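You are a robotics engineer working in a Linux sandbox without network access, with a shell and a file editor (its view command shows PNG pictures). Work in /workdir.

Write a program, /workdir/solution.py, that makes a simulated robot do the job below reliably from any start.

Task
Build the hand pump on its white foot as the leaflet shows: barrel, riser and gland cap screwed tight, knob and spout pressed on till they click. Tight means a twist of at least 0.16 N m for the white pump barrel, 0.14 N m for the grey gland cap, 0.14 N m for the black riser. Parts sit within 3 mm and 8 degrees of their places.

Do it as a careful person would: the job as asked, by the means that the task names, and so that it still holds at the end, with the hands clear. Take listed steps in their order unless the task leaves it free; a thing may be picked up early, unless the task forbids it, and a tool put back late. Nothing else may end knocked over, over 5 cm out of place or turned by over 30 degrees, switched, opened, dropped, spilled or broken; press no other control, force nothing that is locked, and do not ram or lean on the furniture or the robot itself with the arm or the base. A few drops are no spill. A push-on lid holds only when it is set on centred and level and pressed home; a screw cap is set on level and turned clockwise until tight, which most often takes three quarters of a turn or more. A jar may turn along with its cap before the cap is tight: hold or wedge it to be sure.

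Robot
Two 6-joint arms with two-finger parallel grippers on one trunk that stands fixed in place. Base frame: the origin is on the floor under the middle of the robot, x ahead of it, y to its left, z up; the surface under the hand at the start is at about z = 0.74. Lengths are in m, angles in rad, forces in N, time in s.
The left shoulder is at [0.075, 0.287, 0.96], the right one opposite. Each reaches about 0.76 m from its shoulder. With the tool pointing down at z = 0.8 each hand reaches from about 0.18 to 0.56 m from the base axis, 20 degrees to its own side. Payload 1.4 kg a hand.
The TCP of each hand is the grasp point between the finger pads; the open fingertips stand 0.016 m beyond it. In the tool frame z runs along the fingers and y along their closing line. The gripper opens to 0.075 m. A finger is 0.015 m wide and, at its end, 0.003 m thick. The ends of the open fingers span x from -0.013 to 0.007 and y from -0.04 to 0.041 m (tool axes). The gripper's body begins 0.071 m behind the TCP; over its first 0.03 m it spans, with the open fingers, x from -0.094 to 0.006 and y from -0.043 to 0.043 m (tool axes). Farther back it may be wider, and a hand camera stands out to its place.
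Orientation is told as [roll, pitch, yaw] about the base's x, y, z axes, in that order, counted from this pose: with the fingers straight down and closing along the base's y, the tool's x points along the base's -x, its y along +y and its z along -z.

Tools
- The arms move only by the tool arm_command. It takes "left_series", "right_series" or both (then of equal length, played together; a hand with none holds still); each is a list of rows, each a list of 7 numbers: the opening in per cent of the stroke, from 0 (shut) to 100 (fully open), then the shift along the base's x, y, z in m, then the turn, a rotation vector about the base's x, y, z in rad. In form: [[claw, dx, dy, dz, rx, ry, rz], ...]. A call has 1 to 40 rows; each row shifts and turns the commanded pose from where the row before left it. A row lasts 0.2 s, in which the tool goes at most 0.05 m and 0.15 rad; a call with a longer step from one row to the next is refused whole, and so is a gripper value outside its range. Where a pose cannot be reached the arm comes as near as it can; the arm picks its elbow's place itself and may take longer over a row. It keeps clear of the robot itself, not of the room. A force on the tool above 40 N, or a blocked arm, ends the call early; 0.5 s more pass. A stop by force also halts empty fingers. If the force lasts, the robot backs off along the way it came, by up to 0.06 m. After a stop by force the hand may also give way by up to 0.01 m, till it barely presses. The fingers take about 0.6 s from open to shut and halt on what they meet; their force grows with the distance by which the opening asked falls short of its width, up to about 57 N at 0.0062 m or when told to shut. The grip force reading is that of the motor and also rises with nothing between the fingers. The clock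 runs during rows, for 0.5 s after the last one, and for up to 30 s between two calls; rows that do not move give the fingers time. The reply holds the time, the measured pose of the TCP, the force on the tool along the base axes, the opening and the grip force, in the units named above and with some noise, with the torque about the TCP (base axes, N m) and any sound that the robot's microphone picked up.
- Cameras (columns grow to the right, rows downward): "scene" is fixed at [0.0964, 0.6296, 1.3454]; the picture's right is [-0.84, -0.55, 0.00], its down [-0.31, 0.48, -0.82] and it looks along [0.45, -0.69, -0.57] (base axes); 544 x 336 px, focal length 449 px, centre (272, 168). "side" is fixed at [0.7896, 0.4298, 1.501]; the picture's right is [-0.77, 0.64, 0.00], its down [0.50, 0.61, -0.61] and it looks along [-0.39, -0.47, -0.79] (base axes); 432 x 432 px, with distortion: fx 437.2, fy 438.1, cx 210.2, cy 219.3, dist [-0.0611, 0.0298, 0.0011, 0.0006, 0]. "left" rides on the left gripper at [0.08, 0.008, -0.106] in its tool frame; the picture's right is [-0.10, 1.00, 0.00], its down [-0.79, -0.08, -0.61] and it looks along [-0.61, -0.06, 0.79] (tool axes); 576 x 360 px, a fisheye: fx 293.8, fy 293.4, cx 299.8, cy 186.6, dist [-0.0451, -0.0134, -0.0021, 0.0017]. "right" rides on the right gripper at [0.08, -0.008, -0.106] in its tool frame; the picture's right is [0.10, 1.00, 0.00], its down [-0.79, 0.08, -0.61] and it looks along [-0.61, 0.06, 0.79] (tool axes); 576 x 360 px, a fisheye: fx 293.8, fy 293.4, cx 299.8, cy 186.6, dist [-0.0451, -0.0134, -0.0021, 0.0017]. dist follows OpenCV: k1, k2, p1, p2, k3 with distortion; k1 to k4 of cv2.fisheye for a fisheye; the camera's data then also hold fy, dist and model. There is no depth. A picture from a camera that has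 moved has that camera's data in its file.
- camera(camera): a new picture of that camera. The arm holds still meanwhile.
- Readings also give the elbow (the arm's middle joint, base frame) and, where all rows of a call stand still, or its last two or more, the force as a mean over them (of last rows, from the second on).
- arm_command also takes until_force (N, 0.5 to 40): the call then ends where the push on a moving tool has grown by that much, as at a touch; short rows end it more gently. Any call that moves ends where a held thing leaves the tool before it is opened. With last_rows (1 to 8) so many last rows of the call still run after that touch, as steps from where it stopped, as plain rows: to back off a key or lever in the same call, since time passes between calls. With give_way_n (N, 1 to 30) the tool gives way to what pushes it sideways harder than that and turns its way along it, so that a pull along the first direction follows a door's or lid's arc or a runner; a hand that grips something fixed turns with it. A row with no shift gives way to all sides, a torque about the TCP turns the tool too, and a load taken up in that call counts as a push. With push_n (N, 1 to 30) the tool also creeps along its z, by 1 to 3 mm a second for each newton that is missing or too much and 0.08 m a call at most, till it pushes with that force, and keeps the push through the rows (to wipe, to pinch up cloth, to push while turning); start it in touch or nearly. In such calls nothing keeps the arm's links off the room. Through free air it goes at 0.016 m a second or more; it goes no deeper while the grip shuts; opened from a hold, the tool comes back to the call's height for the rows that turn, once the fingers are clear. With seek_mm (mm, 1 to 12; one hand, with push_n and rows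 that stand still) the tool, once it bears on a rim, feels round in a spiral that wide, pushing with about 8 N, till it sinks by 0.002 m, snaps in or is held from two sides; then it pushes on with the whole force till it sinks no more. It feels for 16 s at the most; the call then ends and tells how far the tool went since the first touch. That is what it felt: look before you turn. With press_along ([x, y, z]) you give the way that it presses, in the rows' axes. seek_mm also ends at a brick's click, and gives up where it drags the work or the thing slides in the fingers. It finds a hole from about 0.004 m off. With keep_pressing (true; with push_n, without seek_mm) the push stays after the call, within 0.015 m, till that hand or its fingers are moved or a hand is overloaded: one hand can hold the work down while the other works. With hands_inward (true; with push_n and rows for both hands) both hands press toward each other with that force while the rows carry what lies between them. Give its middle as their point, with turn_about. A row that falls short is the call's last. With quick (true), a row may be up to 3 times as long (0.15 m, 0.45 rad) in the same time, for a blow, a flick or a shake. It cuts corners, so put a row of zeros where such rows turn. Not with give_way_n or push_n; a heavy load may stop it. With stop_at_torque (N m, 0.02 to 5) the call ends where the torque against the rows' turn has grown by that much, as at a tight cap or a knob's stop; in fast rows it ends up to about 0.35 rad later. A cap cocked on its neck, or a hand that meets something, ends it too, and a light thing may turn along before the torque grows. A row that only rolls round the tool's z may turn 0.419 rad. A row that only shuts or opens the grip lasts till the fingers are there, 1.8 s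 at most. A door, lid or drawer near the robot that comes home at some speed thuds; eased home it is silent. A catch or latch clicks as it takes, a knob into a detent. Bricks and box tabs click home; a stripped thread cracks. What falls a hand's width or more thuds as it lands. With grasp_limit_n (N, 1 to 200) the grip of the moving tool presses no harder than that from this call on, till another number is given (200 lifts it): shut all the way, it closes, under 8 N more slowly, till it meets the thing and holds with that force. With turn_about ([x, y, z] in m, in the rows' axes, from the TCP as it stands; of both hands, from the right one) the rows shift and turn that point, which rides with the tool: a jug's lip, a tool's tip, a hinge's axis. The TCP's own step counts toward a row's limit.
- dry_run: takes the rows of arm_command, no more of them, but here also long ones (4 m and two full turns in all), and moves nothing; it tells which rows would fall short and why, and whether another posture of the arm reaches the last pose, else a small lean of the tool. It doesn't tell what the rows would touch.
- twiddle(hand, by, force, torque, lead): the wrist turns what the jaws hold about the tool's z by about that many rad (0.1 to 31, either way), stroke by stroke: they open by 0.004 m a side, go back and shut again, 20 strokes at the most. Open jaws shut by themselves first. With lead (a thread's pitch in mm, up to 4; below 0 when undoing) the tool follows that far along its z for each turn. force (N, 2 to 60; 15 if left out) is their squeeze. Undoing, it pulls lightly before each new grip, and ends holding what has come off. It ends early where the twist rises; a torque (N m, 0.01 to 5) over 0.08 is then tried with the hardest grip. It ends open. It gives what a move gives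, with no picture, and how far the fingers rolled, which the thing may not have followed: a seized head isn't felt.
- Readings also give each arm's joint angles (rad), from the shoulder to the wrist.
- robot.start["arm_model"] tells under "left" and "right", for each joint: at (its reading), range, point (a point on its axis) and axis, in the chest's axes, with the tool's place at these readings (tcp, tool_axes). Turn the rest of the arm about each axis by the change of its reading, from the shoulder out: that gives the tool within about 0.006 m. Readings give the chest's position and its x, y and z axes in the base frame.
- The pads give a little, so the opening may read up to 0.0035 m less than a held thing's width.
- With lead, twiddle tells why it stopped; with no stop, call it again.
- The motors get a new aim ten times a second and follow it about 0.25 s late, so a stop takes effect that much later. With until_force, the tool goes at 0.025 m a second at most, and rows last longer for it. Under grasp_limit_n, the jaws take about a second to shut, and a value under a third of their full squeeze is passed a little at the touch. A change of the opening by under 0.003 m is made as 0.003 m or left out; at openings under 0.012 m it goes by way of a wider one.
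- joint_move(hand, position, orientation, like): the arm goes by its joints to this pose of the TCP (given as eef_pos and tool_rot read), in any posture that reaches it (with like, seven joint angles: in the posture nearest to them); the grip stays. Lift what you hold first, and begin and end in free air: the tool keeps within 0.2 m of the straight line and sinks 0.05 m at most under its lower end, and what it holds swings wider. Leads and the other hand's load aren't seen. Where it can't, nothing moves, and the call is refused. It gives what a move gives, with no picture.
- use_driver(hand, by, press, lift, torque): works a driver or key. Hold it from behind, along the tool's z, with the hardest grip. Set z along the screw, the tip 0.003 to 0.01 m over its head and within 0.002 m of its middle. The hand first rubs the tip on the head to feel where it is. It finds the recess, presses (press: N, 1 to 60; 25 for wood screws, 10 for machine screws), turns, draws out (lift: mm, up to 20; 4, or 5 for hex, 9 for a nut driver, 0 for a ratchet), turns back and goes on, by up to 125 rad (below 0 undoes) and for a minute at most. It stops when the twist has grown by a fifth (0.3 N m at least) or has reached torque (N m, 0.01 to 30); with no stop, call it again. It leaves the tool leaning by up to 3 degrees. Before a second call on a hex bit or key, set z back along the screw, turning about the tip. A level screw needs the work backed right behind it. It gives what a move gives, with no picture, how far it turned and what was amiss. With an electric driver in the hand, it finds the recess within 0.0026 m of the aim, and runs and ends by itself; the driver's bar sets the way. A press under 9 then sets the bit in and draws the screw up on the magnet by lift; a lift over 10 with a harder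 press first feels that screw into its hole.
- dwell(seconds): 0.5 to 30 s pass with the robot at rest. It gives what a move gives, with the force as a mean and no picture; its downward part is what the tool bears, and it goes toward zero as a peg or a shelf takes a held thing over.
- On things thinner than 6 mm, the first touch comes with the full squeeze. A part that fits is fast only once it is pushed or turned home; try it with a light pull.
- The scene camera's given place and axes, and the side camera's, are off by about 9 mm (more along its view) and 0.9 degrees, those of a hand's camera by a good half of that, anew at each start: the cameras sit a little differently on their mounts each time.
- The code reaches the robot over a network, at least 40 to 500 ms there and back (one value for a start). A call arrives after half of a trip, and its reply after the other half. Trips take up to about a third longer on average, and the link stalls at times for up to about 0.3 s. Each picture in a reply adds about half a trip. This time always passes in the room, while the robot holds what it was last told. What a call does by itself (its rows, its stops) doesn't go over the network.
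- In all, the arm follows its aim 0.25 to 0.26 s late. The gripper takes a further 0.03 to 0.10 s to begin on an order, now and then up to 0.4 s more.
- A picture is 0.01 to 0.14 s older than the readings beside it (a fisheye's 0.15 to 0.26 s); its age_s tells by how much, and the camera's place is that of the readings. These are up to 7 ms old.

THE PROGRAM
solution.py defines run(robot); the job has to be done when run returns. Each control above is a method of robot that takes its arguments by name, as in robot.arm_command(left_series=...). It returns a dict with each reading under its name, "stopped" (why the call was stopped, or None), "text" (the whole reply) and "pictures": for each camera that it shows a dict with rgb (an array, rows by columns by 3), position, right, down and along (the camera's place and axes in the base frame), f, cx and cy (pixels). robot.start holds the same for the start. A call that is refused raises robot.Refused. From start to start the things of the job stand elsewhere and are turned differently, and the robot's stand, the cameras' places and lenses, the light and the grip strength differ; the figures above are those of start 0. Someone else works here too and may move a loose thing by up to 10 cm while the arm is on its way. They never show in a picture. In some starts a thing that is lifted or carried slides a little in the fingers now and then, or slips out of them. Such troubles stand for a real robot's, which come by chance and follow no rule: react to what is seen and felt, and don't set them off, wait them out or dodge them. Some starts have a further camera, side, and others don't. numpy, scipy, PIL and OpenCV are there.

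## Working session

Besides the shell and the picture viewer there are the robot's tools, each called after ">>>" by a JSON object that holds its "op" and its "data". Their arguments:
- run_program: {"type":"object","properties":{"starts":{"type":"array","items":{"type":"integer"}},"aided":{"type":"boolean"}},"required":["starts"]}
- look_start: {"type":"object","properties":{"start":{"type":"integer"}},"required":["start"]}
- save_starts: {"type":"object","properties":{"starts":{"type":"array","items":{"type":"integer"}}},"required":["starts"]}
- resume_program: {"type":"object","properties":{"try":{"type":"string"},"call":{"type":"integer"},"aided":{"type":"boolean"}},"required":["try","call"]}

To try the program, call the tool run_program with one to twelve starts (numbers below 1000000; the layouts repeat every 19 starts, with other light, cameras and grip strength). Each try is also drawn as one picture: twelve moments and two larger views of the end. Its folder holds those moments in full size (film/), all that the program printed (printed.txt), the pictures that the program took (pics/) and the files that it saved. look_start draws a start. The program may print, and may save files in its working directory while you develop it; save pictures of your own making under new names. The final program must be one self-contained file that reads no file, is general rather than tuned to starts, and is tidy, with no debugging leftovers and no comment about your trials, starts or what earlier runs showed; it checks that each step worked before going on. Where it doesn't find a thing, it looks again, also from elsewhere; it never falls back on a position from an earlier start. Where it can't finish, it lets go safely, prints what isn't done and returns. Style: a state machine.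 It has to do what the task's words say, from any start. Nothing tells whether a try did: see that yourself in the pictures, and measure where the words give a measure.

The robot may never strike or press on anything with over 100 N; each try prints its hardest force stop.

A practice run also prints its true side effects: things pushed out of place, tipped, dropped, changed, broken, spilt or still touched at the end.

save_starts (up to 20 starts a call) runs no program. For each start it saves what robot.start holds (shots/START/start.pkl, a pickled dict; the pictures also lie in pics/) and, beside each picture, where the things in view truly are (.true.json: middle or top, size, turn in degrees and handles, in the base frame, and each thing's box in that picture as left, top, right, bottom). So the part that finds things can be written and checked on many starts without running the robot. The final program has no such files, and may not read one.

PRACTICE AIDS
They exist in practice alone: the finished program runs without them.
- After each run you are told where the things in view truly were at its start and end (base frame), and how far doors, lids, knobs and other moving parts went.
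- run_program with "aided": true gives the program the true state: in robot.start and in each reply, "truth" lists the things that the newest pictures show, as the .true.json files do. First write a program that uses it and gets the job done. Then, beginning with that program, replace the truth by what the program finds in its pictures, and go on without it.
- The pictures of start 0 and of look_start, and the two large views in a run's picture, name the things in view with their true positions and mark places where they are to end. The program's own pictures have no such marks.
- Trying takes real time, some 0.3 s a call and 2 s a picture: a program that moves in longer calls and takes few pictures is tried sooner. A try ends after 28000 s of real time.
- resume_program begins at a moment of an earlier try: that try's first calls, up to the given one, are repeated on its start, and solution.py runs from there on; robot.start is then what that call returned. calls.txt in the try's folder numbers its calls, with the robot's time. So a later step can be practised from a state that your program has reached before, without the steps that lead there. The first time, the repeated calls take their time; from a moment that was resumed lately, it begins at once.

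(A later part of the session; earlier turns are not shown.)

```bash
cd /workdir && cat src/45_motion.py src/80_job.py
```

```text
class ArmModel:
    """Where the tool truly is for given readings, learned from sights of the foot.

    Its values come in sixes: the pose of the arm's base, the joints' zeros, their give under
    gravity, their backlash, and the seat of the gripper."""
    USUAL = np.concatenate([np.zeros(6), [0, -0.015, 0, 0.03, 0, 0], [0, 0.0015, 0.0015, 0.012, 0.012, 0],
                            [0.001, 0, -0.001, -0.001, 0, 0], np.zeros(6)])
    SPREAD = np.concatenate([[0.03, 0.03, 0.004, 0.003, 0.003, 0.08], [0.005, 0.03, 0.03, 0.04, 0.04, 0.06],
                             [1e-5, 0.001, 0.001, 0.008, 0.008, 1e-5], np.full(6, 0.0025),
                             np.full(3, 0.0015), np.full(3, 0.008)])
    SCATTER = np.diag(np.repeat([0.6 * MM, 0.2 * DEG], 3) ** 2)

    def __init__(self, hand):
        self.hand = hand
        self.values, self.doubt = self.USUAL.copy(), np.diag(self.SPREAD ** 2)
        self.mount = frame()
        self.sights = []

    def terms(self, q, trailing, values):
        offsets = (values[..., 6:12] + values[..., 12:18] * gravity_torques(self.hand, q)
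                   + values[..., 18:24] * trailing)
        return twist(values[..., :6]), offsets, twist(values[..., 24:])

    def tool(self, q, trailing=0.0, values=None):
        base, offsets, seat = self.terms(q, trailing, self.values if values is None else values)
        return base @ arm_chain(self.hand, q + offsets)[0] @ seat

    def joints(self, tool, trailing=0.0):
        """The readings at which the tool is truly at these poses, and their margins."""
        base, _, seat = self.terms(np.zeros(6), 0.0, self.values)
        q, margin = solve_joints(self.hand, inverse(base) @ tool @ inverse(seat))
        if q.size < 3000:
            q = q - self.terms(q - self.values[6:12], trailing, self.values)[1]
        else:
            q = q - self.values[6:12] - self.values[12:18] * [0, 6.5, 5.2, 0.4, 0, 0]
        bend = q[..., 2] - FOREARM_CRANK
        limits = np.minimum(q - JOINT_LOW, JOINT_HIGH - q).min(axis=-1)
        return q, np.minimum(np.minimum(limits, 1.5 * (0.985 - np.cos(np.maximum(bend, 0)))), margin + 0.04)

    def camera(self, q, trailing):
        """The camera's poses, and how they change with each value."""
        poses = self.tool(q, trailing, self.values + 1e-5 * np.eye(31, 30, -1)[:, None]) @ self.mount
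        return poses[0], 1e5 * difference(poses[1:], poses[0]).transpose(1, 2, 0)

    def expect(self, q, trailing):
        """The camera's pose at these readings and its covariance."""
        poses, slopes = self.camera(q[None], trailing[None])
        return poses[0], slopes[0] @ self.doubt @ slopes[0].T + self.SCATTER

    def learn(self, q, trailing, camera, covariance):
        self.sights.append((q, trailing, camera, np.linalg.inv(covariance + self.SCATTER)))
        q, trailing, seen, weights = (np.array(x) for x in zip(*self.sights))
        for first_round in (True, False, False):
            poses, slopes = self.camera(q, trailing)
            miss = difference(seen, poses)
            trust = 1 / (1 + np.einsum("ni,nij,nj->n", miss, weights, miss) / 20)
            if first_round:
                trust[-1] = 1
            weighted = slopes.transpose(0, 2, 1) @ weights * trust[:, None, None]
            self.doubt = np.linalg.inv((weighted @ slopes).sum(axis=0) + np.diag(self.SPREAD ** -2))
            self.values += self.doubt @ (np.einsum("nij,nj->i", weighted, miss)
                                         - (self.values - self.USUAL) / self.SPREAD ** 2)


class Lag:
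    """Friction makes each joint trail its aim, the more so under load. This Kalman filter learns by
    how much, along with the drift of the commanded pose and the weight that makes the hand sag."""
    SCATTER = np.diag(np.array([0.0013, 0.003, 0.004, 0.004, 0.0025, 0.0025]) ** 2)
    DRIFT = np.diag(np.concatenate([np.zeros(12), np.repeat([0.2 * MM, 0.001], 3), np.zeros(3)]) ** 2)

    def __init__(self, hand):
        self.hand = hand
        self.values = np.array([7.5, 8, 10.5, 13.5, 12, 13, 0, 1.7, 1.3, 6, 4, 0, 0, 0, 0, 0, 0, 0, 300, 0, 0]) / 1000
        self.doubt = np.diag((np.array([2, 2, 2, 2, 2, 2, 0, 0.4, 0, 2, 0, 0, 1, 1, 1, 3, 3, 3, 400, 30, 30]) / 1000) ** 2)

    def terms(self, q, ways):
        slopes, axes = jacobian(self.hand, q), arm_chain(self.hand, q)[0][:3, :3]
        weights = np.array([[*UP, 0, 0, 0], [0, 0, 0, *np.cross(axes[:, 0], UP)], [0, 0, 0, *np.cross(axes[:, 2], UP)]])
        return np.hstack([np.diag(ways), np.diag(ways * abs(gravity_torques(self.hand, q))),
                          np.linalg.solve(slopes.T @ slopes + 1e-4 * np.eye(6), slopes.T), (weights @ slopes / STIFFNESS).T])

    def load(self, weight):
        """Takes on a weight in N at the TCP, or puts it off."""
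        self.values[18] += weight
        self.doubt[18, 18] += (0.4 * weight) ** 2

    def lead(self, q, ways):
        """How far the aim has to be ahead for the joints to move in these ways at q."""
        return self.terms(q, ways) @ self.values

    def loosen(self, steps):
        self.doubt = self.doubt + steps * self.DRIFT

    def learn(self, q, ways, lead):
        self.loosen(1)
        terms = self.terms(q, ways)
        miss, expected = lead - terms @ self.values, terms @ self.doubt @ terms.T + self.SCATTER
        surprise = max(1.0, miss @ np.linalg.solve(expected, miss) / 15)
        gain = self.doubt @ terms.T @ np.linalg.inv(expected + (surprise ** 2 - 1) * self.SCATTER)
        self.values = self.values + gain @ miss
        self.doubt = self.doubt - gain @ terms @ self.doubt


class Arm:
    """One arm with its gripper and camera. Its joints are springs, so it presses by aiming past."""
    STROKE = 0.075

    def __init__(self, robot, hand):
        self.robot, self.hand, self.model, self.lag = robot, hand, ArmModel(hand), Lag(hand)
        self.ways = np.ones(6)
        self.opening = self.STROKE
        self.read(robot.start)
        self.aim = self.q

    def read(self, reply):
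        self.reply = reply
        roll, pitch, yaw = reply[f"{self.hand}_tool_rot"]
        self.reading = frame(rot_z(yaw) @ rot_y(pitch) @ rot_x(roll) @ TOOL_DOWN, reply[f"{self.hand}_eef_pos"])
        self.q = solve_joints(self.hand, self.reading)[0]
        self.width = reply[f"{self.hand}_gripper_width"]

    @property
    def trailing(self):
        return np.tanh((self.q - self.aim) / 0.003)

    @property
    def tool(self):
        return self.model.tool(self.q, self.trailing)

    def bodies(self):
        return gripper_bodies(self.tool, self.width)

    def links(self, q):
        """Points along the wrist and the forearm."""
        points = arm_chain(self.hand, q)[1]
        shares = np.array([[0, 0, 1], [0, 1, 0], [0.25, 0.75, 0], [0.5, 0.5, 0], [0.75, 0.25, 0], [1, 0, 0]])
        return apply(twist(self.model.values[:6]), shares @ points[..., 2:5, :])

    def send(self, aims=(), opening=None, hold=2, **options):
        """Plays one row to each of the aims, or more where they lie far apart, then rows that
        stand still. Returns whether all of them ran."""
        if opening is not None:
            self.opening = min(opening, self.STROKE)
        path = [self.aim]
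        for aim in aims:
            count = int(abs(aim - path[-1]).max() / 0.14) + 1
            while True:
                piece = np.linspace(path[-1], aim, count + 1)
                poses = arm_chain(self.hand, piece)[0]
                steps = difference(poses[1:], poses[:-1])
                if norm(steps[:, :3]).max() < 0.04 and norm(steps[:, 3:]).max() < 0.13:
                    break
                count += 1
            path += list(piece[1:])
        path = np.array(path + path[-1:] * hold)
        poses = arm_chain(self.hand, path)[0]
        rows = [[100 * self.opening / self.STROKE, *step] for step in difference(poses[1:], poses[:-1]).tolist()]
        for first in range(0, len(rows), 40):
            self.read(self.robot.arm_command(**{f"{self.hand}_series": rows[first:first + 40]}, **options))
            if self.reply["stopped"] or "out of reach" in self.reply["text"]:
                self.aim = self.q
                self.lag.loosen(400)
                return False
        self.aim = path[-1]
        return True

    def follow(self, path, wrench=None, free=True, **options):
        """Takes the joints along a path, aiming ahead by their lag and by what it takes to bear on
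        the work with a wrench: a force and a torque about the TCP. A joint turns round only for a
        move that counts. Moves through free air teach the lag."""
        aims, furthest = [], self.q
        for q in path:
            self.ways = np.where((q - furthest) * self.ways < -0.002, -self.ways, self.ways)
            furthest = np.where((q - furthest) * self.ways > 0, q, furthest)
            push = 0 if wrench is None else wrench @ jacobian(self.hand, q) / STIFFNESS
            aims.append(np.clip(q + push + self.lag.lead(q, self.ways), JOINT_LOW + 0.004, JOINT_HIGH - 0.004))
        done = self.send(aims, **options)
        if done and free and wrench is None:
            self.lag.learn(self.q, self.ways, self.aim - self.q)
        return done

    def run(self, path, **options):
        """A quick move through these joint angles, eased at its end."""
        last = path[-1] - (path[-2] if len(path) > 1 else self.q)
        ease = min(1.0, 0.1 / (abs(last).max() + 1e-9))
        return self.follow([*path[:-1], *(path[-1] - last * ease * share for share in (0.8, 0.35, 0.1, 0))], **options)

    def glide(self, tools, **options):
        """A slow move with a row to each of the true tool poses."""
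        path, margins = self.model.joints(np.array(tools), -self.ways)
        if margins.min() < min(0.025, self.model.joints(self.tool)[1] - 0.01):
            raise Trouble("the arm doesn't reach there")
        return self.follow(path, **options)

    def straight(self, tool, start=None, step=4 * MM, **options):
        """A slow, straight move. Returns by how much the TCP misses its end."""
        start = self.tool if start is None else start
        way = difference(tool, start)
        count = int(max(norm(way[:3]), 0.1 * norm(way[3:])) / step) + 1
        self.glide(nudged(start, way * np.linspace(0, 1, count + 1)[1:, None]), **options)
        return norm(self.tool[:3, 3] - tool[:3, 3])

    def settle(self, tool, onward, point=(0, 0, 0), tolerance=0.8 * MM, tries=4):
        """Brings a point of the tool to its place by a short run-up in the onward direction, again
        and again while friction leaves it off to a side."""
        point, allowance = np.array(point), np.zeros(3)
        for _ in range(tries):
            self.glide([shifted(tool, allowance - onward * back * MM) for back in (6, 11, 11, 8, 5, 3, 1.5, 0)])
            miss = apply(self.tool, point) - apply(tool, point)
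            if norm(miss - onward * (miss @ onward)) < tolerance and abs(miss @ onward) < 2 * MM:
                break
            allowance -= 0.35 * miss
            tolerance += 0.15 * MM

    def grip(self, force):
        self.send(opening=0.0, grasp_limit_n=force)

    def open(self, width):
        self.send(opening=width)

    def picture(self):
        return View(self.robot.camera(camera=self.hand)["pictures"][self.hand])

    def find_mount(self):
        """Learns how the camera sits, from the outline of the open fingers in a few pictures."""
        views = [self.picture() for _ in range(2)]
        given = inverse(self.reading) @ views[0].pose
        for view in views:
            view.pose = given
        fits = [fit_pose(FingerOutline(self.width), views, frame(place=given[:3, 2] * depth), spread(5 * MM, 0.3 * DEG),
                         (20, 14, 8, 5, 3, 2, 2), expected=frame(), pivot=given[:3, 3]) for depth in (-8 * MM, 0, 8 * MM)]
        best = max(fits, key=lambda fit: fit.support)
        self.model.mount = inverse(best.pose) @ given
        return best.support

    def view(self):
        """A picture placed by the arm's model, with the gripper masked out."""
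        view = self.picture()
        view.pose, view.doubt = self.model.expect(self.q, self.trailing)
        view.usable &= ~view.silhouette(self.bodies()[:2 * len(FINGER)], 2)
        view.usable[298:, 88:512] = False
        return view
# ---------------------------------------------------------------------------- the job

class Job:
    """The state machine. Each state is a method that returns the next one; a step that fails
    raises Trouble, which leads to the state recover."""
    CARRY_FORCE = 28

    def __init__(self, robot):
        self.robot, self.bench = robot, Bench(robot)
        self.todo = list(PARTS)
        self.grasps = self.start = self.legs = None
        self.troubles = []

    @property
    def part(self):
        return self.todo[0]

    def run(self):
        state = self.survey
        while state:
            try:
                state = state()
            except (Trouble, self.robot.Refused) as trouble:
                self.troubles.append(str(trouble))
                state = self.recover

    def survey(self):
        self.bench.survey()
        return self.next_part

    def next_part(self):
        if not self.todo:
            return self.finish
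        self.grasps, self.troubles = Grasps(self.part), []
        return self.locate

    def locate(self):
        """Makes sure that the part's place is known, looking all over the table if need be."""
        bench, part = self.bench, self.part
        if part not in bench.loose:
            raise Trouble("it wasn't found")
        return self.plan

    def plan(self):
        bench = self.bench
        self.start = Stand(bench, self.grasps, bench.loose[self.part].pose)
        self.start.check()
        self.legs, _ = plan_route(bench, self.grasps, self.start.costs + self.grasps.costs)
        if not self.legs:
            raise Trouble("no grasp takes it to its place")
        return self.approach

    def approach(self):
        """Goes near the part and makes sure of how it lies, before the fingers go round it."""
        bench, part, leg = self.bench, self.part, self.legs[0]
        arm = bench.turn_to(leg.hand)
        tool, way = self.start.grasp(leg.hand, leg.kind)
        outside = shifted(tool, STANDOFF * way)
        q = arm.model.joints(outside)[0]
        wide = bench.room(arm, outside[None], q[None], Arm.STROKE, bench.bodies())[0] > 8 * MM
        arm.opening = Arm.STROKE if wide else self.grasps.openings[leg.kind]
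        bench.travel(arm, q)
        view = bench.look(arm)
        bench.review(view, without=part)
        old, bodies = bench.loose[part], bench.bodies(without=part)
        middle = apply(old.pose, part.shape.middle)
        same = measure(part, [view], old.pose, resting(2 * MM, 2 * DEG), bodies, (7, 5, 3, 2, 2))
        rivals = search_part(part, [view], bench.ground, bodies, middle)
        new = rivals[0] if rivals and rivals[0].merit > same.merit + 0.1 else same
        if new.merit < 0.33:
            del bench.loose[part]
            return self.locate
        bench.loose[part] = new
        if new is not same:
            return self.plan
        self.start.pose = new.pose
        return self.pick if self.start.grasp(leg.hand, leg.kind) else self.plan

    def pick(self):
        bench, part, leg = self.bench, self.part, self.legs[0]
        arm, width = bench.arms[leg.hand], self.grasps.widths[leg.kind]
        tool, way = self.start.grasp(leg.hand, leg.kind)
        pose, grasp = self.start.pose, inverse(self.start.pose) @ tool
        arm.open(self.grasps.openings[leg.kind])
        arm.straight(shifted(tool, 0.5 * STANDOFF * way))
        view = bench.look(arm)
        fit = fit_pose(part.shape, [view], pose, spread([2 * MM, 2 * MM, MM], [0.7 * DEG, 0.7 * DEG, 2 * DEG]),
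                       (7, 5, 3, 2, 2), bench.bodies(without=part))
        if fit.support * min(1, 0.3 + colour_share(part, view, fit.pose, [])) < 0.25:
            arm.straight(shifted(tool, STANDOFF * way))
            raise Trouble("it moved away")
        pose = arm.tool @ arm.model.mount @ inverse(view.pose) @ fit.pose
        if arm.straight(pose @ grasp) > 5 * MM:
            arm.straight(shifted(tool, STANDOFF * way))
            raise Trouble("the fingers didn't get round it")
        arm.grip(self.CARRY_FORCE)
        if not -5 * MM < arm.width - width < 8 * MM:
            arm.open(self.grasps.openings[leg.kind])
            arm.straight(shifted(tool, STANDOFF * way))
            raise Trouble("the fingers missed it")
        held = inverse(arm.tool) @ pose
        pivot = held[:3, 3] + held[:3, 2] * (-held[:3, 3] @ held[:3, 2])
        held = shifted(turned_about(held, pivot, rot_between(held[:3, 2], held[:3, 2] * [1, 0, 1])), pivot * [0, -1, 0])
        del bench.loose[part]
        bench.hold = Hold(part, arm, held, arm.width)
        arm.straight(shifted(arm.tool, 45 * MM * unit(UP + 0.3 * way)), step=7 * MM)
        self.check_hold()
        return self.carry

    def carry(self):
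        """Plans anew for the grasp that the hand has in fact."""
        hold = self.bench.hold
        self.grasps.adopt(hold)
        taken = np.full((2, len(self.grasps.costs)), np.inf)
        taken[HANDS.index(hold.arm.hand), 0] = 0
        self.legs, _ = plan_route(self.bench, self.grasps, taken)
        if not self.legs:
            raise Trouble("it can't be put anywhere as it is held")
        return self.set_in if self.legs[0].goal.seat else self.set_down

    def check_hold(self):
        """Looks whether the part is still in the fingers, and how it sits there."""
        bench, hold = self.bench, self.bench.hold
        view = bench.look(hold.arm)
        support = bench.sight_hold(view)
        if hold.arm.width < 0.5 * hold.width:
            raise Trouble("it slipped out")
        return view

    def set_down(self):
        """Leaves the part on the table, to be taken anew."""
        bench, hold, leg = self.bench, self.bench.hold, self.legs[0]
        arm, part = hold.arm, hold.part
        tool, way = leg.goal.grasp(leg.hand, leg.kind)
        pose = tool @ inverse(self.grasps.tools[leg.kind, 0])
        bench.travel(arm, arm.model.joints(shifted(tool, 35 * MM * UP))[0])
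        self.check_hold()
        tool = pose @ inverse(hold.pose)
        arm.straight(shifted(tool, 8 * MM * UP))
        arm.straight(shifted(tool, -2 * MM * UP), step=2 * MM, free=False)
        self.let_go(self.grasps.openings[leg.kind], way)
        bench.loose[part] = Sighting(leg.goal.pose, resting(2 * MM, 3 * DEG))
        return self.plan

    def let_go(self, opening, way):
        arm = self.bench.hold.arm
        arm.open(opening)
        self.bench.hold = None
        arm.straight(shifted(arm.tool, STANDOFF * way), step=6 * MM)

    def recover(self):
        return self.finish

    def finish(self):
        for arm in self.bench.arms.values():
            self.bench.park(arm)
        if self.todo:
            print("Not done:", ", ".join(part.name for part in self.todo), "-", self.troubles[-1])


def run(robot):
    Job(robot).run()
```

```bash
cd /workdir && cat src/70_bench.py src/75_planning.py
```

```text
# ---------------------------------------------------------------------------- the work place

@dataclass
class Hold:
    """A part in a hand, with its pose in the tool's frame."""
    part: Part
    arm: Arm
    pose: np.ndarray
    width: float


class Bench:
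    """What is known of the work place, and the ways to look at it and to move through it."""

    def __init__(self, robot):
        self.arms = {hand: Arm(robot, hand) for hand in HANDS}
        self.palettes = {hand: Palette() for hand in HANDS}
        self.random = np.random.default_rng(1)
        self.foot = self.ground = self.hold = None
        self.loose, self.built = {}, {}
        self.views = []

    def bodies(self, without=None):
        """The foot and the parts on it and on the table."""
        poses = {**{part: sighting.pose for part, sighting in self.loose.items()}, **self.built}
        return [Body(FOOT, self.foot)] + [Body(part.shape, pose) for part, pose in poses.items() if part is not without]

    # ---- room to move

    def distance(self, points, bodies):
        """How far points are from the bodies and all else but the table, up to 40 mm."""
        if self.ground.field is None:
            nearest = np.minimum(points[..., 2] - TABLE_Z - 0.09, 0.4 * (0.17 - apply(inverse(self.foot), points)[..., 0]))
        else:
            nearest = self.ground.distance(points) - 2 * MM
        nearest = np.minimum(nearest, 40 * MM + LINK_GIRTH)
        for body in bodies:
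            near = norm(points - apply(body.pose, body.shape.middle)) < body.shape.bound + 50 * MM
            nearest[near] = np.minimum(nearest[near], body.distance(points[near]))
        return nearest

    def room(self, arm, tools, q, widths, bodies):
        """For poses of an arm: how far it stays from everything but the table, and from the table."""
        points, links = gripper_points(tools, widths), arm.links(q)
        room = np.minimum((self.distance(points, bodies) - SKIN_GIRTH).min(axis=-1),
                          self.distance(links, bodies).min(axis=-1) - 0.6 * LINK_GIRTH)
        return room, (points[..., 2] - TABLE_Z - SKIN_GIRTH / 2).min(axis=-1)

    def apart(self, arm, tools, q):
        """For poses of an arm: how far it stays from the other one."""
        other = self.arms[OTHER[arm.hand]]
        palm = np.array([(0, 0, -0.02), (-0.05, 0, -0.07), (0, 0, -0.08), (0.08, 0, -0.115)])
        mine = np.concatenate([apply(tools, palm), arm.links(q)], axis=-2)
        others = np.vstack([apply(other.tool, palm), other.links(other.q)])
        return norm(mine[..., None, :] - others).min(axis=(-1, -2)) - 0.125

    def path_room(self, arm, q):
        """How far the arm and what it holds stay from all things, along joint angles q."""
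        tools, bodies = arm.model.tool(q), self.bodies()
        rooms = [*self.room(arm, tools, q, max(arm.width, arm.opening), bodies), self.apart(arm, tools, q) + 20 * MM]
        if self.hold and self.hold.arm is arm:
            load = apply(tools @ self.hold.pose, self.hold.part.skin[::7])
            rooms += [self.distance(load, bodies).min(axis=-1), load[..., 2].min(axis=-1) - TABLE_Z]
        return np.min(rooms, axis=0)

    def travel(self, arm, goal):
        """Takes an arm to these joint angles, swinging it up as high as the way needs."""
        lift, options = np.array([0, -1, 0, 0.7, 0, 0]), []
        for first, last in ((0, 0), (0.1, 0.1), (0.2, 0.1), (0.1, 0.2), (0.22, 0.22), (0.35, 0.15), (0.15, 0.35),
                            (0.35, 0.35), (0.5, 0.5), (0.7, 0.7)):
            corners = [arm.q, *np.clip([arm.q + first * lift, goal + last * lift], JOINT_LOW + 0.05, JOINT_HIGH - 0.05),
                       goal] if first else [arm.q, goal]
            path = np.vstack([np.linspace(a, b, int(abs(b - a).max() / 0.025) + 2) for a, b in zip(corners, corners[1:])])
            room = np.minimum(self.path_room(arm, path), 30 * MM)
            needed = np.min([room[end] - 4 * MM + 0.12 * abs(path - path[end]).max(axis=1) for end in (0, -1)], axis=0)
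            options.append(((np.minimum(needed, 28 * MM) - room).max(), len(options), corners, path))
            if options[-1][0] <= 0:
                break
        lack, _, corners, path = min(options)
        if lack > 16 * MM:
            raise Trouble("no free way for the arm")
        rows = [q for a, b in zip(corners, corners[1:]) for q in np.linspace(a, b, int(abs(b - a).max() / 0.13) + 2)[1:]]
        if not arm.run(rows):
            raise Trouble("the arm was stopped on its way")

    def park(self, arm):
        goal = arm.model.joints(tilted_tool((0.28, 0.37 * SIDE[arm.hand], 0.99), 0, 0))[0]
        if abs(goal - arm.q).max() > 0.15:
            if self.ground:
                self.travel(arm, goal)
            else:
                arm.run([goal])

    def turn_to(self, hand):
        """Gives the table over to one arm."""
        self.park(self.arms[OTHER[hand]])
        return self.arms[hand]

    # ---- looking

    def look(self, arm):
        """Takes a picture, and learns from it what there is to learn about the arm and the table."""
        view = arm.view()
        view.blockers = self.arms[OTHER[arm.hand]].bodies()[-len(GRIPPER_BODY):]
        if self.hold:
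            view.blockers.append(Body(self.hold.part.shape, self.hold.arm.tool @ self.hold.pose))
        if self.foot is None:
            pose = search_foot(view)
            if pose is None:
                return view
            self.foot = frame(rot_z(np.arctan2(pose[1, 0], pose[0, 0])), (*pose[:2, 3], TABLE_Z))
            self.ground = Ground(self.foot)
        view.sighted = sight_foot(arm, view, self.foot, self.bodies()[1:])
        if view.sighted and not self.built:
            self.palettes[arm.hand].learn(view, self.foot, self.bodies()[1:])
        if self.ground.field is not None:
            self.take_in(arm, view)
        return view

    def take_in(self, arm, view):
        self.palettes[arm.hand].sort(view)
        if np.trace(view.doubt[:3, :3]) < (5 * MM) ** 2:
            self.ground.carve(view)
        self.views = self.views[-35:] + [view]

    def viewpoints(self, arm, target, distances, count=2500):
        """Safe poses of an arm, as joint angles and eyes, from which its camera sees the target."""
        draw = lambda low, high: self.random.uniform(low, high, count)
        heading = np.arctan2(*(target - arm_base(arm.hand))[1::-1]) + draw(-1, 1)
        turns = tilted_tool(np.zeros(3), heading, draw(-10, 60) * DEG)[:, :3, :3] @ rot_z(draw(-1.2, 1.2))
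        lean = draw(14, 32) * DEG
        sights = unit(np.stack([-np.sin(lean), draw(-0.2, 0.2), np.cos(lean)], axis=1)) * draw(*distances)[:, None]
        tools = frame(turns, target - (turns @ (arm.model.mount[:3, 3] + sights)[..., None])[..., 0])
        q, margin = arm.model.joints(tools)
        tools, q = tools[margin > 0.08][:400], q[margin > 0.08][:400]
        safe = self.path_room(arm, q) > 30 * MM if len(q) else []
        return q[safe], (tools @ arm.model.mount)[safe, :3, 3]

    def look_at(self, target, distances=(0.17, 0.28), steepness=0.85, unlike=(), hands=HANDS):
        """A picture of a place from as near as may be, from about this steeply above it and from
        another side than the given views; None where no camera gets there."""
        options = []
        for hand in hands:
            arm = self.arms[hand]
            for q, eye in zip(*self.viewpoints(arm, target, distances)):
                way = unit(eye - target)
                novelty = min([angle_between(way, view.eye - target) for view in unlike] + [0.8])
                options.append((2 * abs(way[2] - steepness) + 5 * norm(eye - target) - 1.5 * novelty
                                + 0.15 * abs(q - arm.q).max(), hand, q, eye))
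        around = target + circle(5) * 12 * MM + UP * 10 * MM
        bodies = [body for body in self.bodies() if body.distance(target) > 5 * MM]
        options = [(cost + 2 * np.max([body.hides(around, eye, MM) for body in bodies] + [[0] * 5], axis=0).mean(), hand, q)
                   for cost, hand, q, eye in sorted(options, key=lambda option: option[0])[:25]]
        if not options:
            return None
        _, hand, q = min(options, key=lambda option: option[0])
        arm = self.turn_to(hand)
        self.travel(arm, q)
        return self.look(arm)

    def survey(self):
        """Finds the foot, calibrates both arms on it, and maps the table with the parts on it."""
        for arm in self.arms.values():
            self.park(arm)
        taken = []
        for hand in sorted(HANDS) * 2:
            if not self.arms[hand].model.sights:
                taken += self.survey_with(self.arms[hand])
        if not all(arm.model.sights for arm in self.arms.values()):
            raise Trouble("the white foot wasn't found")
        for arm, view, q, trailing in taken:
            if not view.sighted:
                view.pose, view.doubt = arm.model.expect(q, trailing)
            self.take_in(arm, view)
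        for part in (STRAINER, INLET_VALVE, OUTLET_VALVE, KNOB, BARREL, PLUNGER, CAP, RISER, SPOUT):
            self.search(part, self.views)
        for view in self.views:
            self.ground.explain(view, self.bodies())
        self.ground.update()

    def survey_with(self, arm):
        side, taken = SIDE[arm.hand], []

        def look():
            taken.append((arm, self.look(arm), arm.q, arm.trailing))

        self.turn_to(arm.hand)
        for x, y, heading, tilt in ((0.42, 0.28, 0, 15), (0.42, 0.08, -15, 20), (0.44, 0.14, -45, 25)):
            arm.run([arm.model.joints(tilted_tool((x, y * side, 0.935), heading * side * DEG, tilt * DEG))[0]])
            if not taken:
                arm.find_mount()
            look()
        if not arm.model.sights:
            arm.run([arm.model.joints(tilted_tool((0.28, 0.37 * side, 0.99), 0, 0))[0]])
            return []
        q, _ = self.viewpoints(arm, apply(self.foot, FOOT.middle), (0.2, 0.34))
        slopes = arm.model.camera(q, 0 * q)[1] if len(q) else None
        for _ in range(min(6, len(q))):
            doubts = slopes @ arm.model.doubt @ slopes.transpose(0, 2, 1) + 3 * ArmModel.SCATTER
            best = np.linalg.slogdet(doubts)[1].argmax()
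            slopes[best] = 0
            self.travel(arm, q[best])
            look()
        for x, y in ((0.14, 0.04), (0.12, 0.25), (-0.08, 0.25), (-0.13, 0.06)):
            target = apply(self.foot, np.array([x, y * side, 0]))
            q, eyes = self.viewpoints(arm, target, (0.24, 0.34))
            if len(q):
                self.travel(arm, q[unit(eyes - target)[:, 2].argmax()])
                look()
        return taken

    def search(self, part, views, near=None):
        """Looks for a loose part in these views, and notes it if it shows well enough."""
        sightings = search_part(part, views, self.ground, self.bodies(without=part), near)
        if sightings and sightings[0].merit > 0.38:
            self.loose[part] = sightings[0]
            return True
        return False

    def review(self, view, without=None):
        """Follows loose parts that are no longer where they were."""
        for part, sighting in list(self.loose.items()):
            bodies, points = self.bodies(without=part), apply(sighting.pose, part.skin[::9])
            if part is without or norm(points.mean(axis=0) - view.eye) > 0.33 or view.shows(points, bodies).mean() < 0.7:
                continue
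            merit = measure(part, [view], sighting.pose, resting(1.5 * MM, 2 * DEG), bodies).merit
            if merit < 0.3:
                found = search_part(part, [view], self.ground, bodies, points.mean(axis=0))
                if found and found[0].merit > max(0.45, merit + 0.25):
                    self.loose[part] = found[0]
                elif colour_share(part, view, sighting.pose, bodies) < 0.25:
                    del self.loose[part]

    def sight_hold(self, view):
        """Measures how the part sits in the fingers. Returns the support for that."""
        hold, mount = self.hold, self.hold.arm.model.mount
        local = copy(view)
        local.pose, local.blockers = mount, []
        bodies = [Body(body.shape, mount @ inverse(view.pose) @ body.pose) for body in self.bodies()]
        axis, closing = hold.pose[:3, 2], np.array([0.0, 1.0, 0.0])
        axes = np.stack([np.cross(closing, axis), closing, axis], axis=1)
        pivot = hold.pose[:3, 3] + axis * ((UP * 6 * MM - hold.pose[:3, 3]) @ axis)
        prior = spread([1.2 * MM, 0.5 * MM, 1.2 * MM], [0.8 * DEG, 2 * DEG, 3 * DEG], axes)
        fit = fit_pose(hold.part.shape, [local], hold.pose, prior, (5, 3, 2, 2), bodies, pivot=pivot)
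        shifts = np.mgrid[-6:7:1.5, 0:1, -15:16:1.5].reshape(3, -1).T * MM @ axes.T
        others = np.vstack([shifted(turned_about(hold.pose, pivot, rot_y(turn)), shifts) for turn in np.arange(-24, 25, 3) * DEG])
        slid = others[outline_scores(hold.part.shape, [local], hold.pose, others, bodies).argmax()]
        rival = fit_pose(hold.part.shape, [local], slid, prior, (5, 3, 2, 2), bodies, pivot=pivot)
        fit = rival if rival.support > fit.support + 0.08 and rival.count > 0.6 * fit.count else fit
        if fit.support > 0.35:
            hold.pose = fit.pose
        return fit.support
# ---------------------------------------------------------------------------- planning grasps

SPINS = np.arange(24) * 15 * DEG
FINGER_GAP = 5.5 * MM
STANDOFF = 60 * MM


def strain(value, bad, good):
    """A cost that grows from 0 to 1 as a value sinks from good to bad, and is endless beyond."""
    return np.where(value > bad, ramp(value, good, bad) ** 2, np.inf)


def ways_out(tools):
    """The two directions in which a hand may leave a grasp: backward, or mainly upward."""
    return np.stack([-tools[..., :3, 2], unit(UP - 0.3 * tools[..., :3, 2])])


class Grasps:
    """The ways to hold a part across its axis, as poses of the tool in the part's frame.

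    A row holds one kind of grasp at each spin about that axis, if the part is round; spins of
    one kind are the same to the part, so it may be taken at one and left at another. The first
    row is kept for the grasp that a hand has at present."""
    PAD_POINTS = np.array([(0, 0), (0, 6), (0, 10), (0, 12.5), (3, 12), (-3, 12)]) * MM

    def __init__(self, part):
        self.part, kinds = part, []
        for low, high, radius in part.bands:
            band = line(UP * low, UP * high, 40)
            heights = np.linspace(low + 3 * MM, high - 2 * MM, int((high - low) / (13 * MM)) + 2)
            for height, tilt, (x, z) in product(heights, np.arange(-180, 180, 10) * DEG, self.PAD_POINTS):
                tool = tilted_tool(UP * height, 0, tilt) @ frame(place=(-x, 0, -z))
                across, _, along = apply(inverse(tool), band).T
                contact = (high - low) * np.mean((abs(across) < 6 * MM) & (abs(along - 2 * MM) < 13 * MM))
                if contact > 4.5 * MM and (z < 8 * MM or radius < 16 * MM or high - low < 20 * MM):
                    cost = (1.5 * ramp(contact, 13 * MM, 4.5 * MM) ** 2 + 0.6 * ramp(z, 6 * MM, 13 * MM)
                            + 5 * abs(height - part.shape.middle[2]))
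                    kinds += [(frame(rot_z(spin)) @ tool, 2 * radius, cost) for spin in (SPINS[:1] if part.round else SPINS)]
        tools, widths, costs = (np.array(x) for x in zip(*kinds))
        openings = np.minimum(widths + 2 * FINGER_GAP, Arm.STROKE)
        fits = self.gap(tools, widths, slack=2.5 * MM) > -1.2 * MM
        rows = np.append(0, np.flatnonzero(fits))
        self.spins = frame(rot_z(SPINS if part.round else SPINS[:1]))
        self.tools, self.widths, self.openings = self.spins @ tools[rows, None], widths[rows], openings[rows]
        self.costs = np.append(np.inf, costs[fits])
        self.above = {}

    def adopt(self, hold):
        self.tools[0], self.widths[0] = self.spins @ inverse(hold.pose), hold.width + MM
        self.openings[0] = min(self.widths[0] + 2 * FINGER_GAP, Arm.STROKE)
        self.above = {}

    def gap(self, tools, widths, slack=0.0):
        """How far the gripper stays from the part itself."""
        girth = np.where(SKIN_OPENS.any(axis=1), SKIN_GIRTH / 2 - slack * (SKIN_GIRTH > 0), SKIN_GIRTH)
        return (self.part.shape.distance(gripper_points(tools, widths)) - girth).min(axis=-1)

    def above_table(self, pose):
        """Which grasps stay above the table with the part at this pose."""
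        key = tuple(np.round(pose[2], 4))
        if key not in self.above:
            ups = np.einsum("i,ksij->ksj", pose[2], self.tools)
            heights = (ups[..., :3] @ (SKIN + SKIN_OPENS * self.openings[:, None, None]).transpose(0, 2, 1)
                       - SKIN_GIRTH / 2).min(axis=-1)
            self.above[key] = heights + ups[..., 3] > TABLE_Z + np.where(np.isinf(self.costs), -2 * MM, 0.8 * MM)[:, None]
        return self.above[key]


class Stand:
    """A pose at which a part is taken or left, with the cost of each kind of grasp there.
    The costs go by the arms' reach alone until the stand is checked for room."""

    def __init__(self, bench, grasps, pose, cost=0.0, seat=False):
        self.bench, self.grasps, self.pose, self.cost, self.seat = bench, grasps, pose, cost, seat
        self.checked = False
        self.costs = np.array([self.spin_costs(hand)[0].min(axis=1) for hand in HANDS])

    def check(self):
        self.checked = True
        self.costs = np.array([self.spin_costs(hand)[0].min(axis=1) for hand in HANDS])

    def spin_costs(self, hand, kinds=None):
        """The cost of each grasp, and the better way out of it."""
        grasps, part, arm = self.grasps, self.grasps.part, self.bench.arms[hand]
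        costs, ways = np.full(grasps.tools.shape[:2], np.inf), np.zeros(grasps.tools.shape[:2], int)
        allowed = grasps.above_table(self.pose).copy()
        if kinds is not None:
            allowed[~np.isin(np.arange(len(allowed)), kinds)] = False
        if not allowed.any():
            return costs, ways
        tools = self.pose @ grasps.tools[allowed]
        q, margin = arm.model.joints(tools)
        if self.seat:
            margin = np.minimum(margin, arm.model.joints(shifted(tools, UP * (part.entry + 20 * MM)))[1])
        costs[allowed] = 5 * strain(margin, 0.06, 0.28) + 0.12 * ((q[:, 4] - np.pi / 2) ** 2 + q[:, 5] ** 2)
        if self.checked and np.isfinite(costs).any():
            kept = np.isfinite(costs)
            extra, ways[kept] = self.room_costs(arm, np.nonzero(kept)[0], self.pose @ grasps.tools[kept])
            costs[kept] += extra
        if self.seat and part.joint == "screw":
            costs += 0.4 * sum(np.isinf(np.roll(costs, turn, axis=1)) for turn in (1, 2, 3, 4))
        return costs, ways

    def room_costs(self, arm, kinds, tools):
        bench, grasps, part = self.bench, self.grasps, self.grasps.part
        bodies, openings = bench.bodies(without=part), grasps.openings[kinds]
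        q = arm.model.joints(tools)[0]
        room, above = bench.room(arm, tools, q, openings, bodies)
        if self.seat:
            room = np.minimum(room, bench.room(arm, tools, q, grasps.widths[kinds], bodies)[0])
        lenient = np.where(kinds == 0, 2 * MM, 0)
        costs = 3 * strain(room + lenient, 0.5 * MM, 7 * MM) + ramp(above, 5 * MM, 0.5 * MM) ** 2
        options = np.full((2, len(tools)), np.inf)
        for option, way in zip(options, ways_out(tools)):
            live = np.isfinite(costs)
            option[live] = 0
            for share, least in ((1, 9 * MM), (0.6, 3 * MM), (0.25, 0.5 * MM)):
                if live.any():
                    backed = shifted(tools[live], way[live] * share * STANDOFF)
                    q, margin = arm.model.joints(backed)
                    room = np.minimum(bench.room(arm, backed, q, openings[live], bodies)[0],
                                      grasps.gap(inverse(self.pose) @ backed, openings[live]) + least - MM)
                    option[live] = np.maximum(option[live], strain(room + lenient[live], least, least + 5 * MM)
                                              + strain(margin, 0.05, 0.12))
                    live = np.isfinite(option)
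        return costs + options.min(axis=0), (options + [[0], [0.05]]).argmin(axis=0)

    def grasp(self, hand, kind):
        """The tool's pose for the best spin of this kind, and the way out; None if there is none."""
        self.checked = True
        costs, ways = self.spin_costs(hand, [kind])
        spin = costs[kind].argmin()
        if np.isinf(costs[kind, spin]):
            return None
        tool = self.pose @ self.grasps.tools[kind, spin]
        return tool, ways_out(tool)[ways[kind, spin]]


@dataclass
class Leg:
    """One carry: the hand, its kind of grasp, and where it leaves the part."""
    hand: str
    kind: int
    goal: Stand


def seat_pose(bench, part, yaw=np.pi):
    return bench.foot @ frame(rot_z(yaw), part.seat)


def seat_stands(bench, grasps):
    """Loose parts may be let go a little above their seat; the spout may go in turned aside."""
    part = grasps.part
    raised = UP * {"loose": min(0.45 * part.entry, 7 * MM), "screw": 6 * MM, "click": 0}[part.joint]
    stands = []
    for turn in (0,) if part.round else np.arange(-120, 121, 15) * DEG:
        pose = shifted(seat_pose(bench, part, np.pi + turn), raised)
        if part.round or bench.distance(apply(pose, part.shape.path), bench.bodies(without=part)).min() > 14 * MM:
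            stands.append(Stand(bench, grasps, pose, 0.5 * abs(turn) + 0.5 * (turn != 0), seat=True))
    return stands


def relay_stands(bench, grasps):
    """Poses on free patches of the table where a part may wait for a new grasp."""
    part, ground, bodies = grasps.part, bench.ground, bench.bodies(without=grasps.part)
    inside = ndimage.distance_transform_edt(ground.inside)[::4, ::4] * ground.CELL
    cells = ground.cells[::4, ::4]
    room = np.minimum(inside + 10 * MM, 0.075)
    for body in bodies:
        room = np.minimum(room, norm(cells[..., None, :2] - apply(body.pose, np.vstack(body.shape.lumps))[:, :2]).min(axis=-1))
    room[bodies[0].distance(cells) < 0] = 0
    reach = np.sort([norm(cells - arm_base(hand) * [1, 1, 0] - UP * TABLE_Z) for hand in HANDS], axis=0)
    worth = np.where((room > part.shape.radius + 12 * MM) & (reach[0] < 0.6), room - 0.15 * reach[0] - 0.05 * reach[1], -1)
    stands = []
    for _ in range(12):
        spot = np.unravel_index(worth.argmax(), worth.shape)
        if worth[spot] == -1:
            break
        worth[norm(cells - cells[spot]) < 65 * MM] = -1
        for rest in part.rests:
            skin = apply(rest, part.skin)
            footing = np.ptp(skin[skin[:, 2] < skin[:, 2].min() + 0.8 * MM, :2], axis=0).max()
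            on_end = part.round and abs(rest[2, 2]) > 0.99
            for yaw in (0,) if on_end else SPINS[::2]:
                pose = frame(rot_z(yaw), cells[spot] * [1, 1, 0]) @ rest
                points = apply(pose, part.skin[::5])
                room_left = bench.distance(points, bodies).min()
                if room_left > 10 * MM and ground.inside[ground.index(points)].all():
                    cost = 3 * ramp(footing, 12 * MM, 4 * MM) + 0.5 * (not on_end) + ramp(room_left, 30 * MM, 10 * MM)
                    stands.append(Stand(bench, grasps, pose, cost))
    return stands


def cheapest_route(taken, relays, seats, kind_costs):
    """The legs by way of up to three relays to a seat, and their cost, given the cost for each hand
    to take the part by each kind of grasp."""
    stands = relays + seats
    costs, extras = np.array([stand.costs for stand in stands]), np.array([stand.cost for stand in stands])
    origins, rounds, best = None, [], (np.inf, 0, 0)
    for count in range(4 if relays else 1):
        totals = (costs + taken).reshape(len(stands), -1)
        values = totals.min(axis=1) + extras
        rounds.append((totals.argmin(axis=1), origins))
        last = len(relays) + values[len(relays):].argmin()
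        best = min(best, (values[last], count, last))
        if relays:
            onward = costs[:len(relays)] + values[:len(relays), None, None]
            taken, origins = onward.min(axis=0) + kind_costs + 2.5, onward.argmin(axis=0).ravel()
    value, count, index = best
    legs = []
    for choices, origins in rounds[count::-1] if np.isfinite(value) else []:
        side, kind = divmod(choices[index], len(kind_costs))
        legs.insert(0, Leg(HANDS[side], kind, stands[index]))
        index = None if origins is None else origins[choices[index]]
    return legs, value


def plan_route(bench, grasps, taken):
    """The legs that take a part to its seat; it waits on the table only where that pays."""
    seats, relays = seat_stands(bench, grasps), []
    while seats:
        legs, value = cheapest_route(taken, relays, seats, grasps.costs)
        unchecked = [leg.goal for leg in legs if not leg.goal.checked]
        for stand in unchecked:
            stand.check()
        if not unchecked:
            if not relays and value > 3.5:
                relays = relay_stands(bench, grasps)
                if relays:
                    continue
            return legs, value
    return [], np.inf
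```

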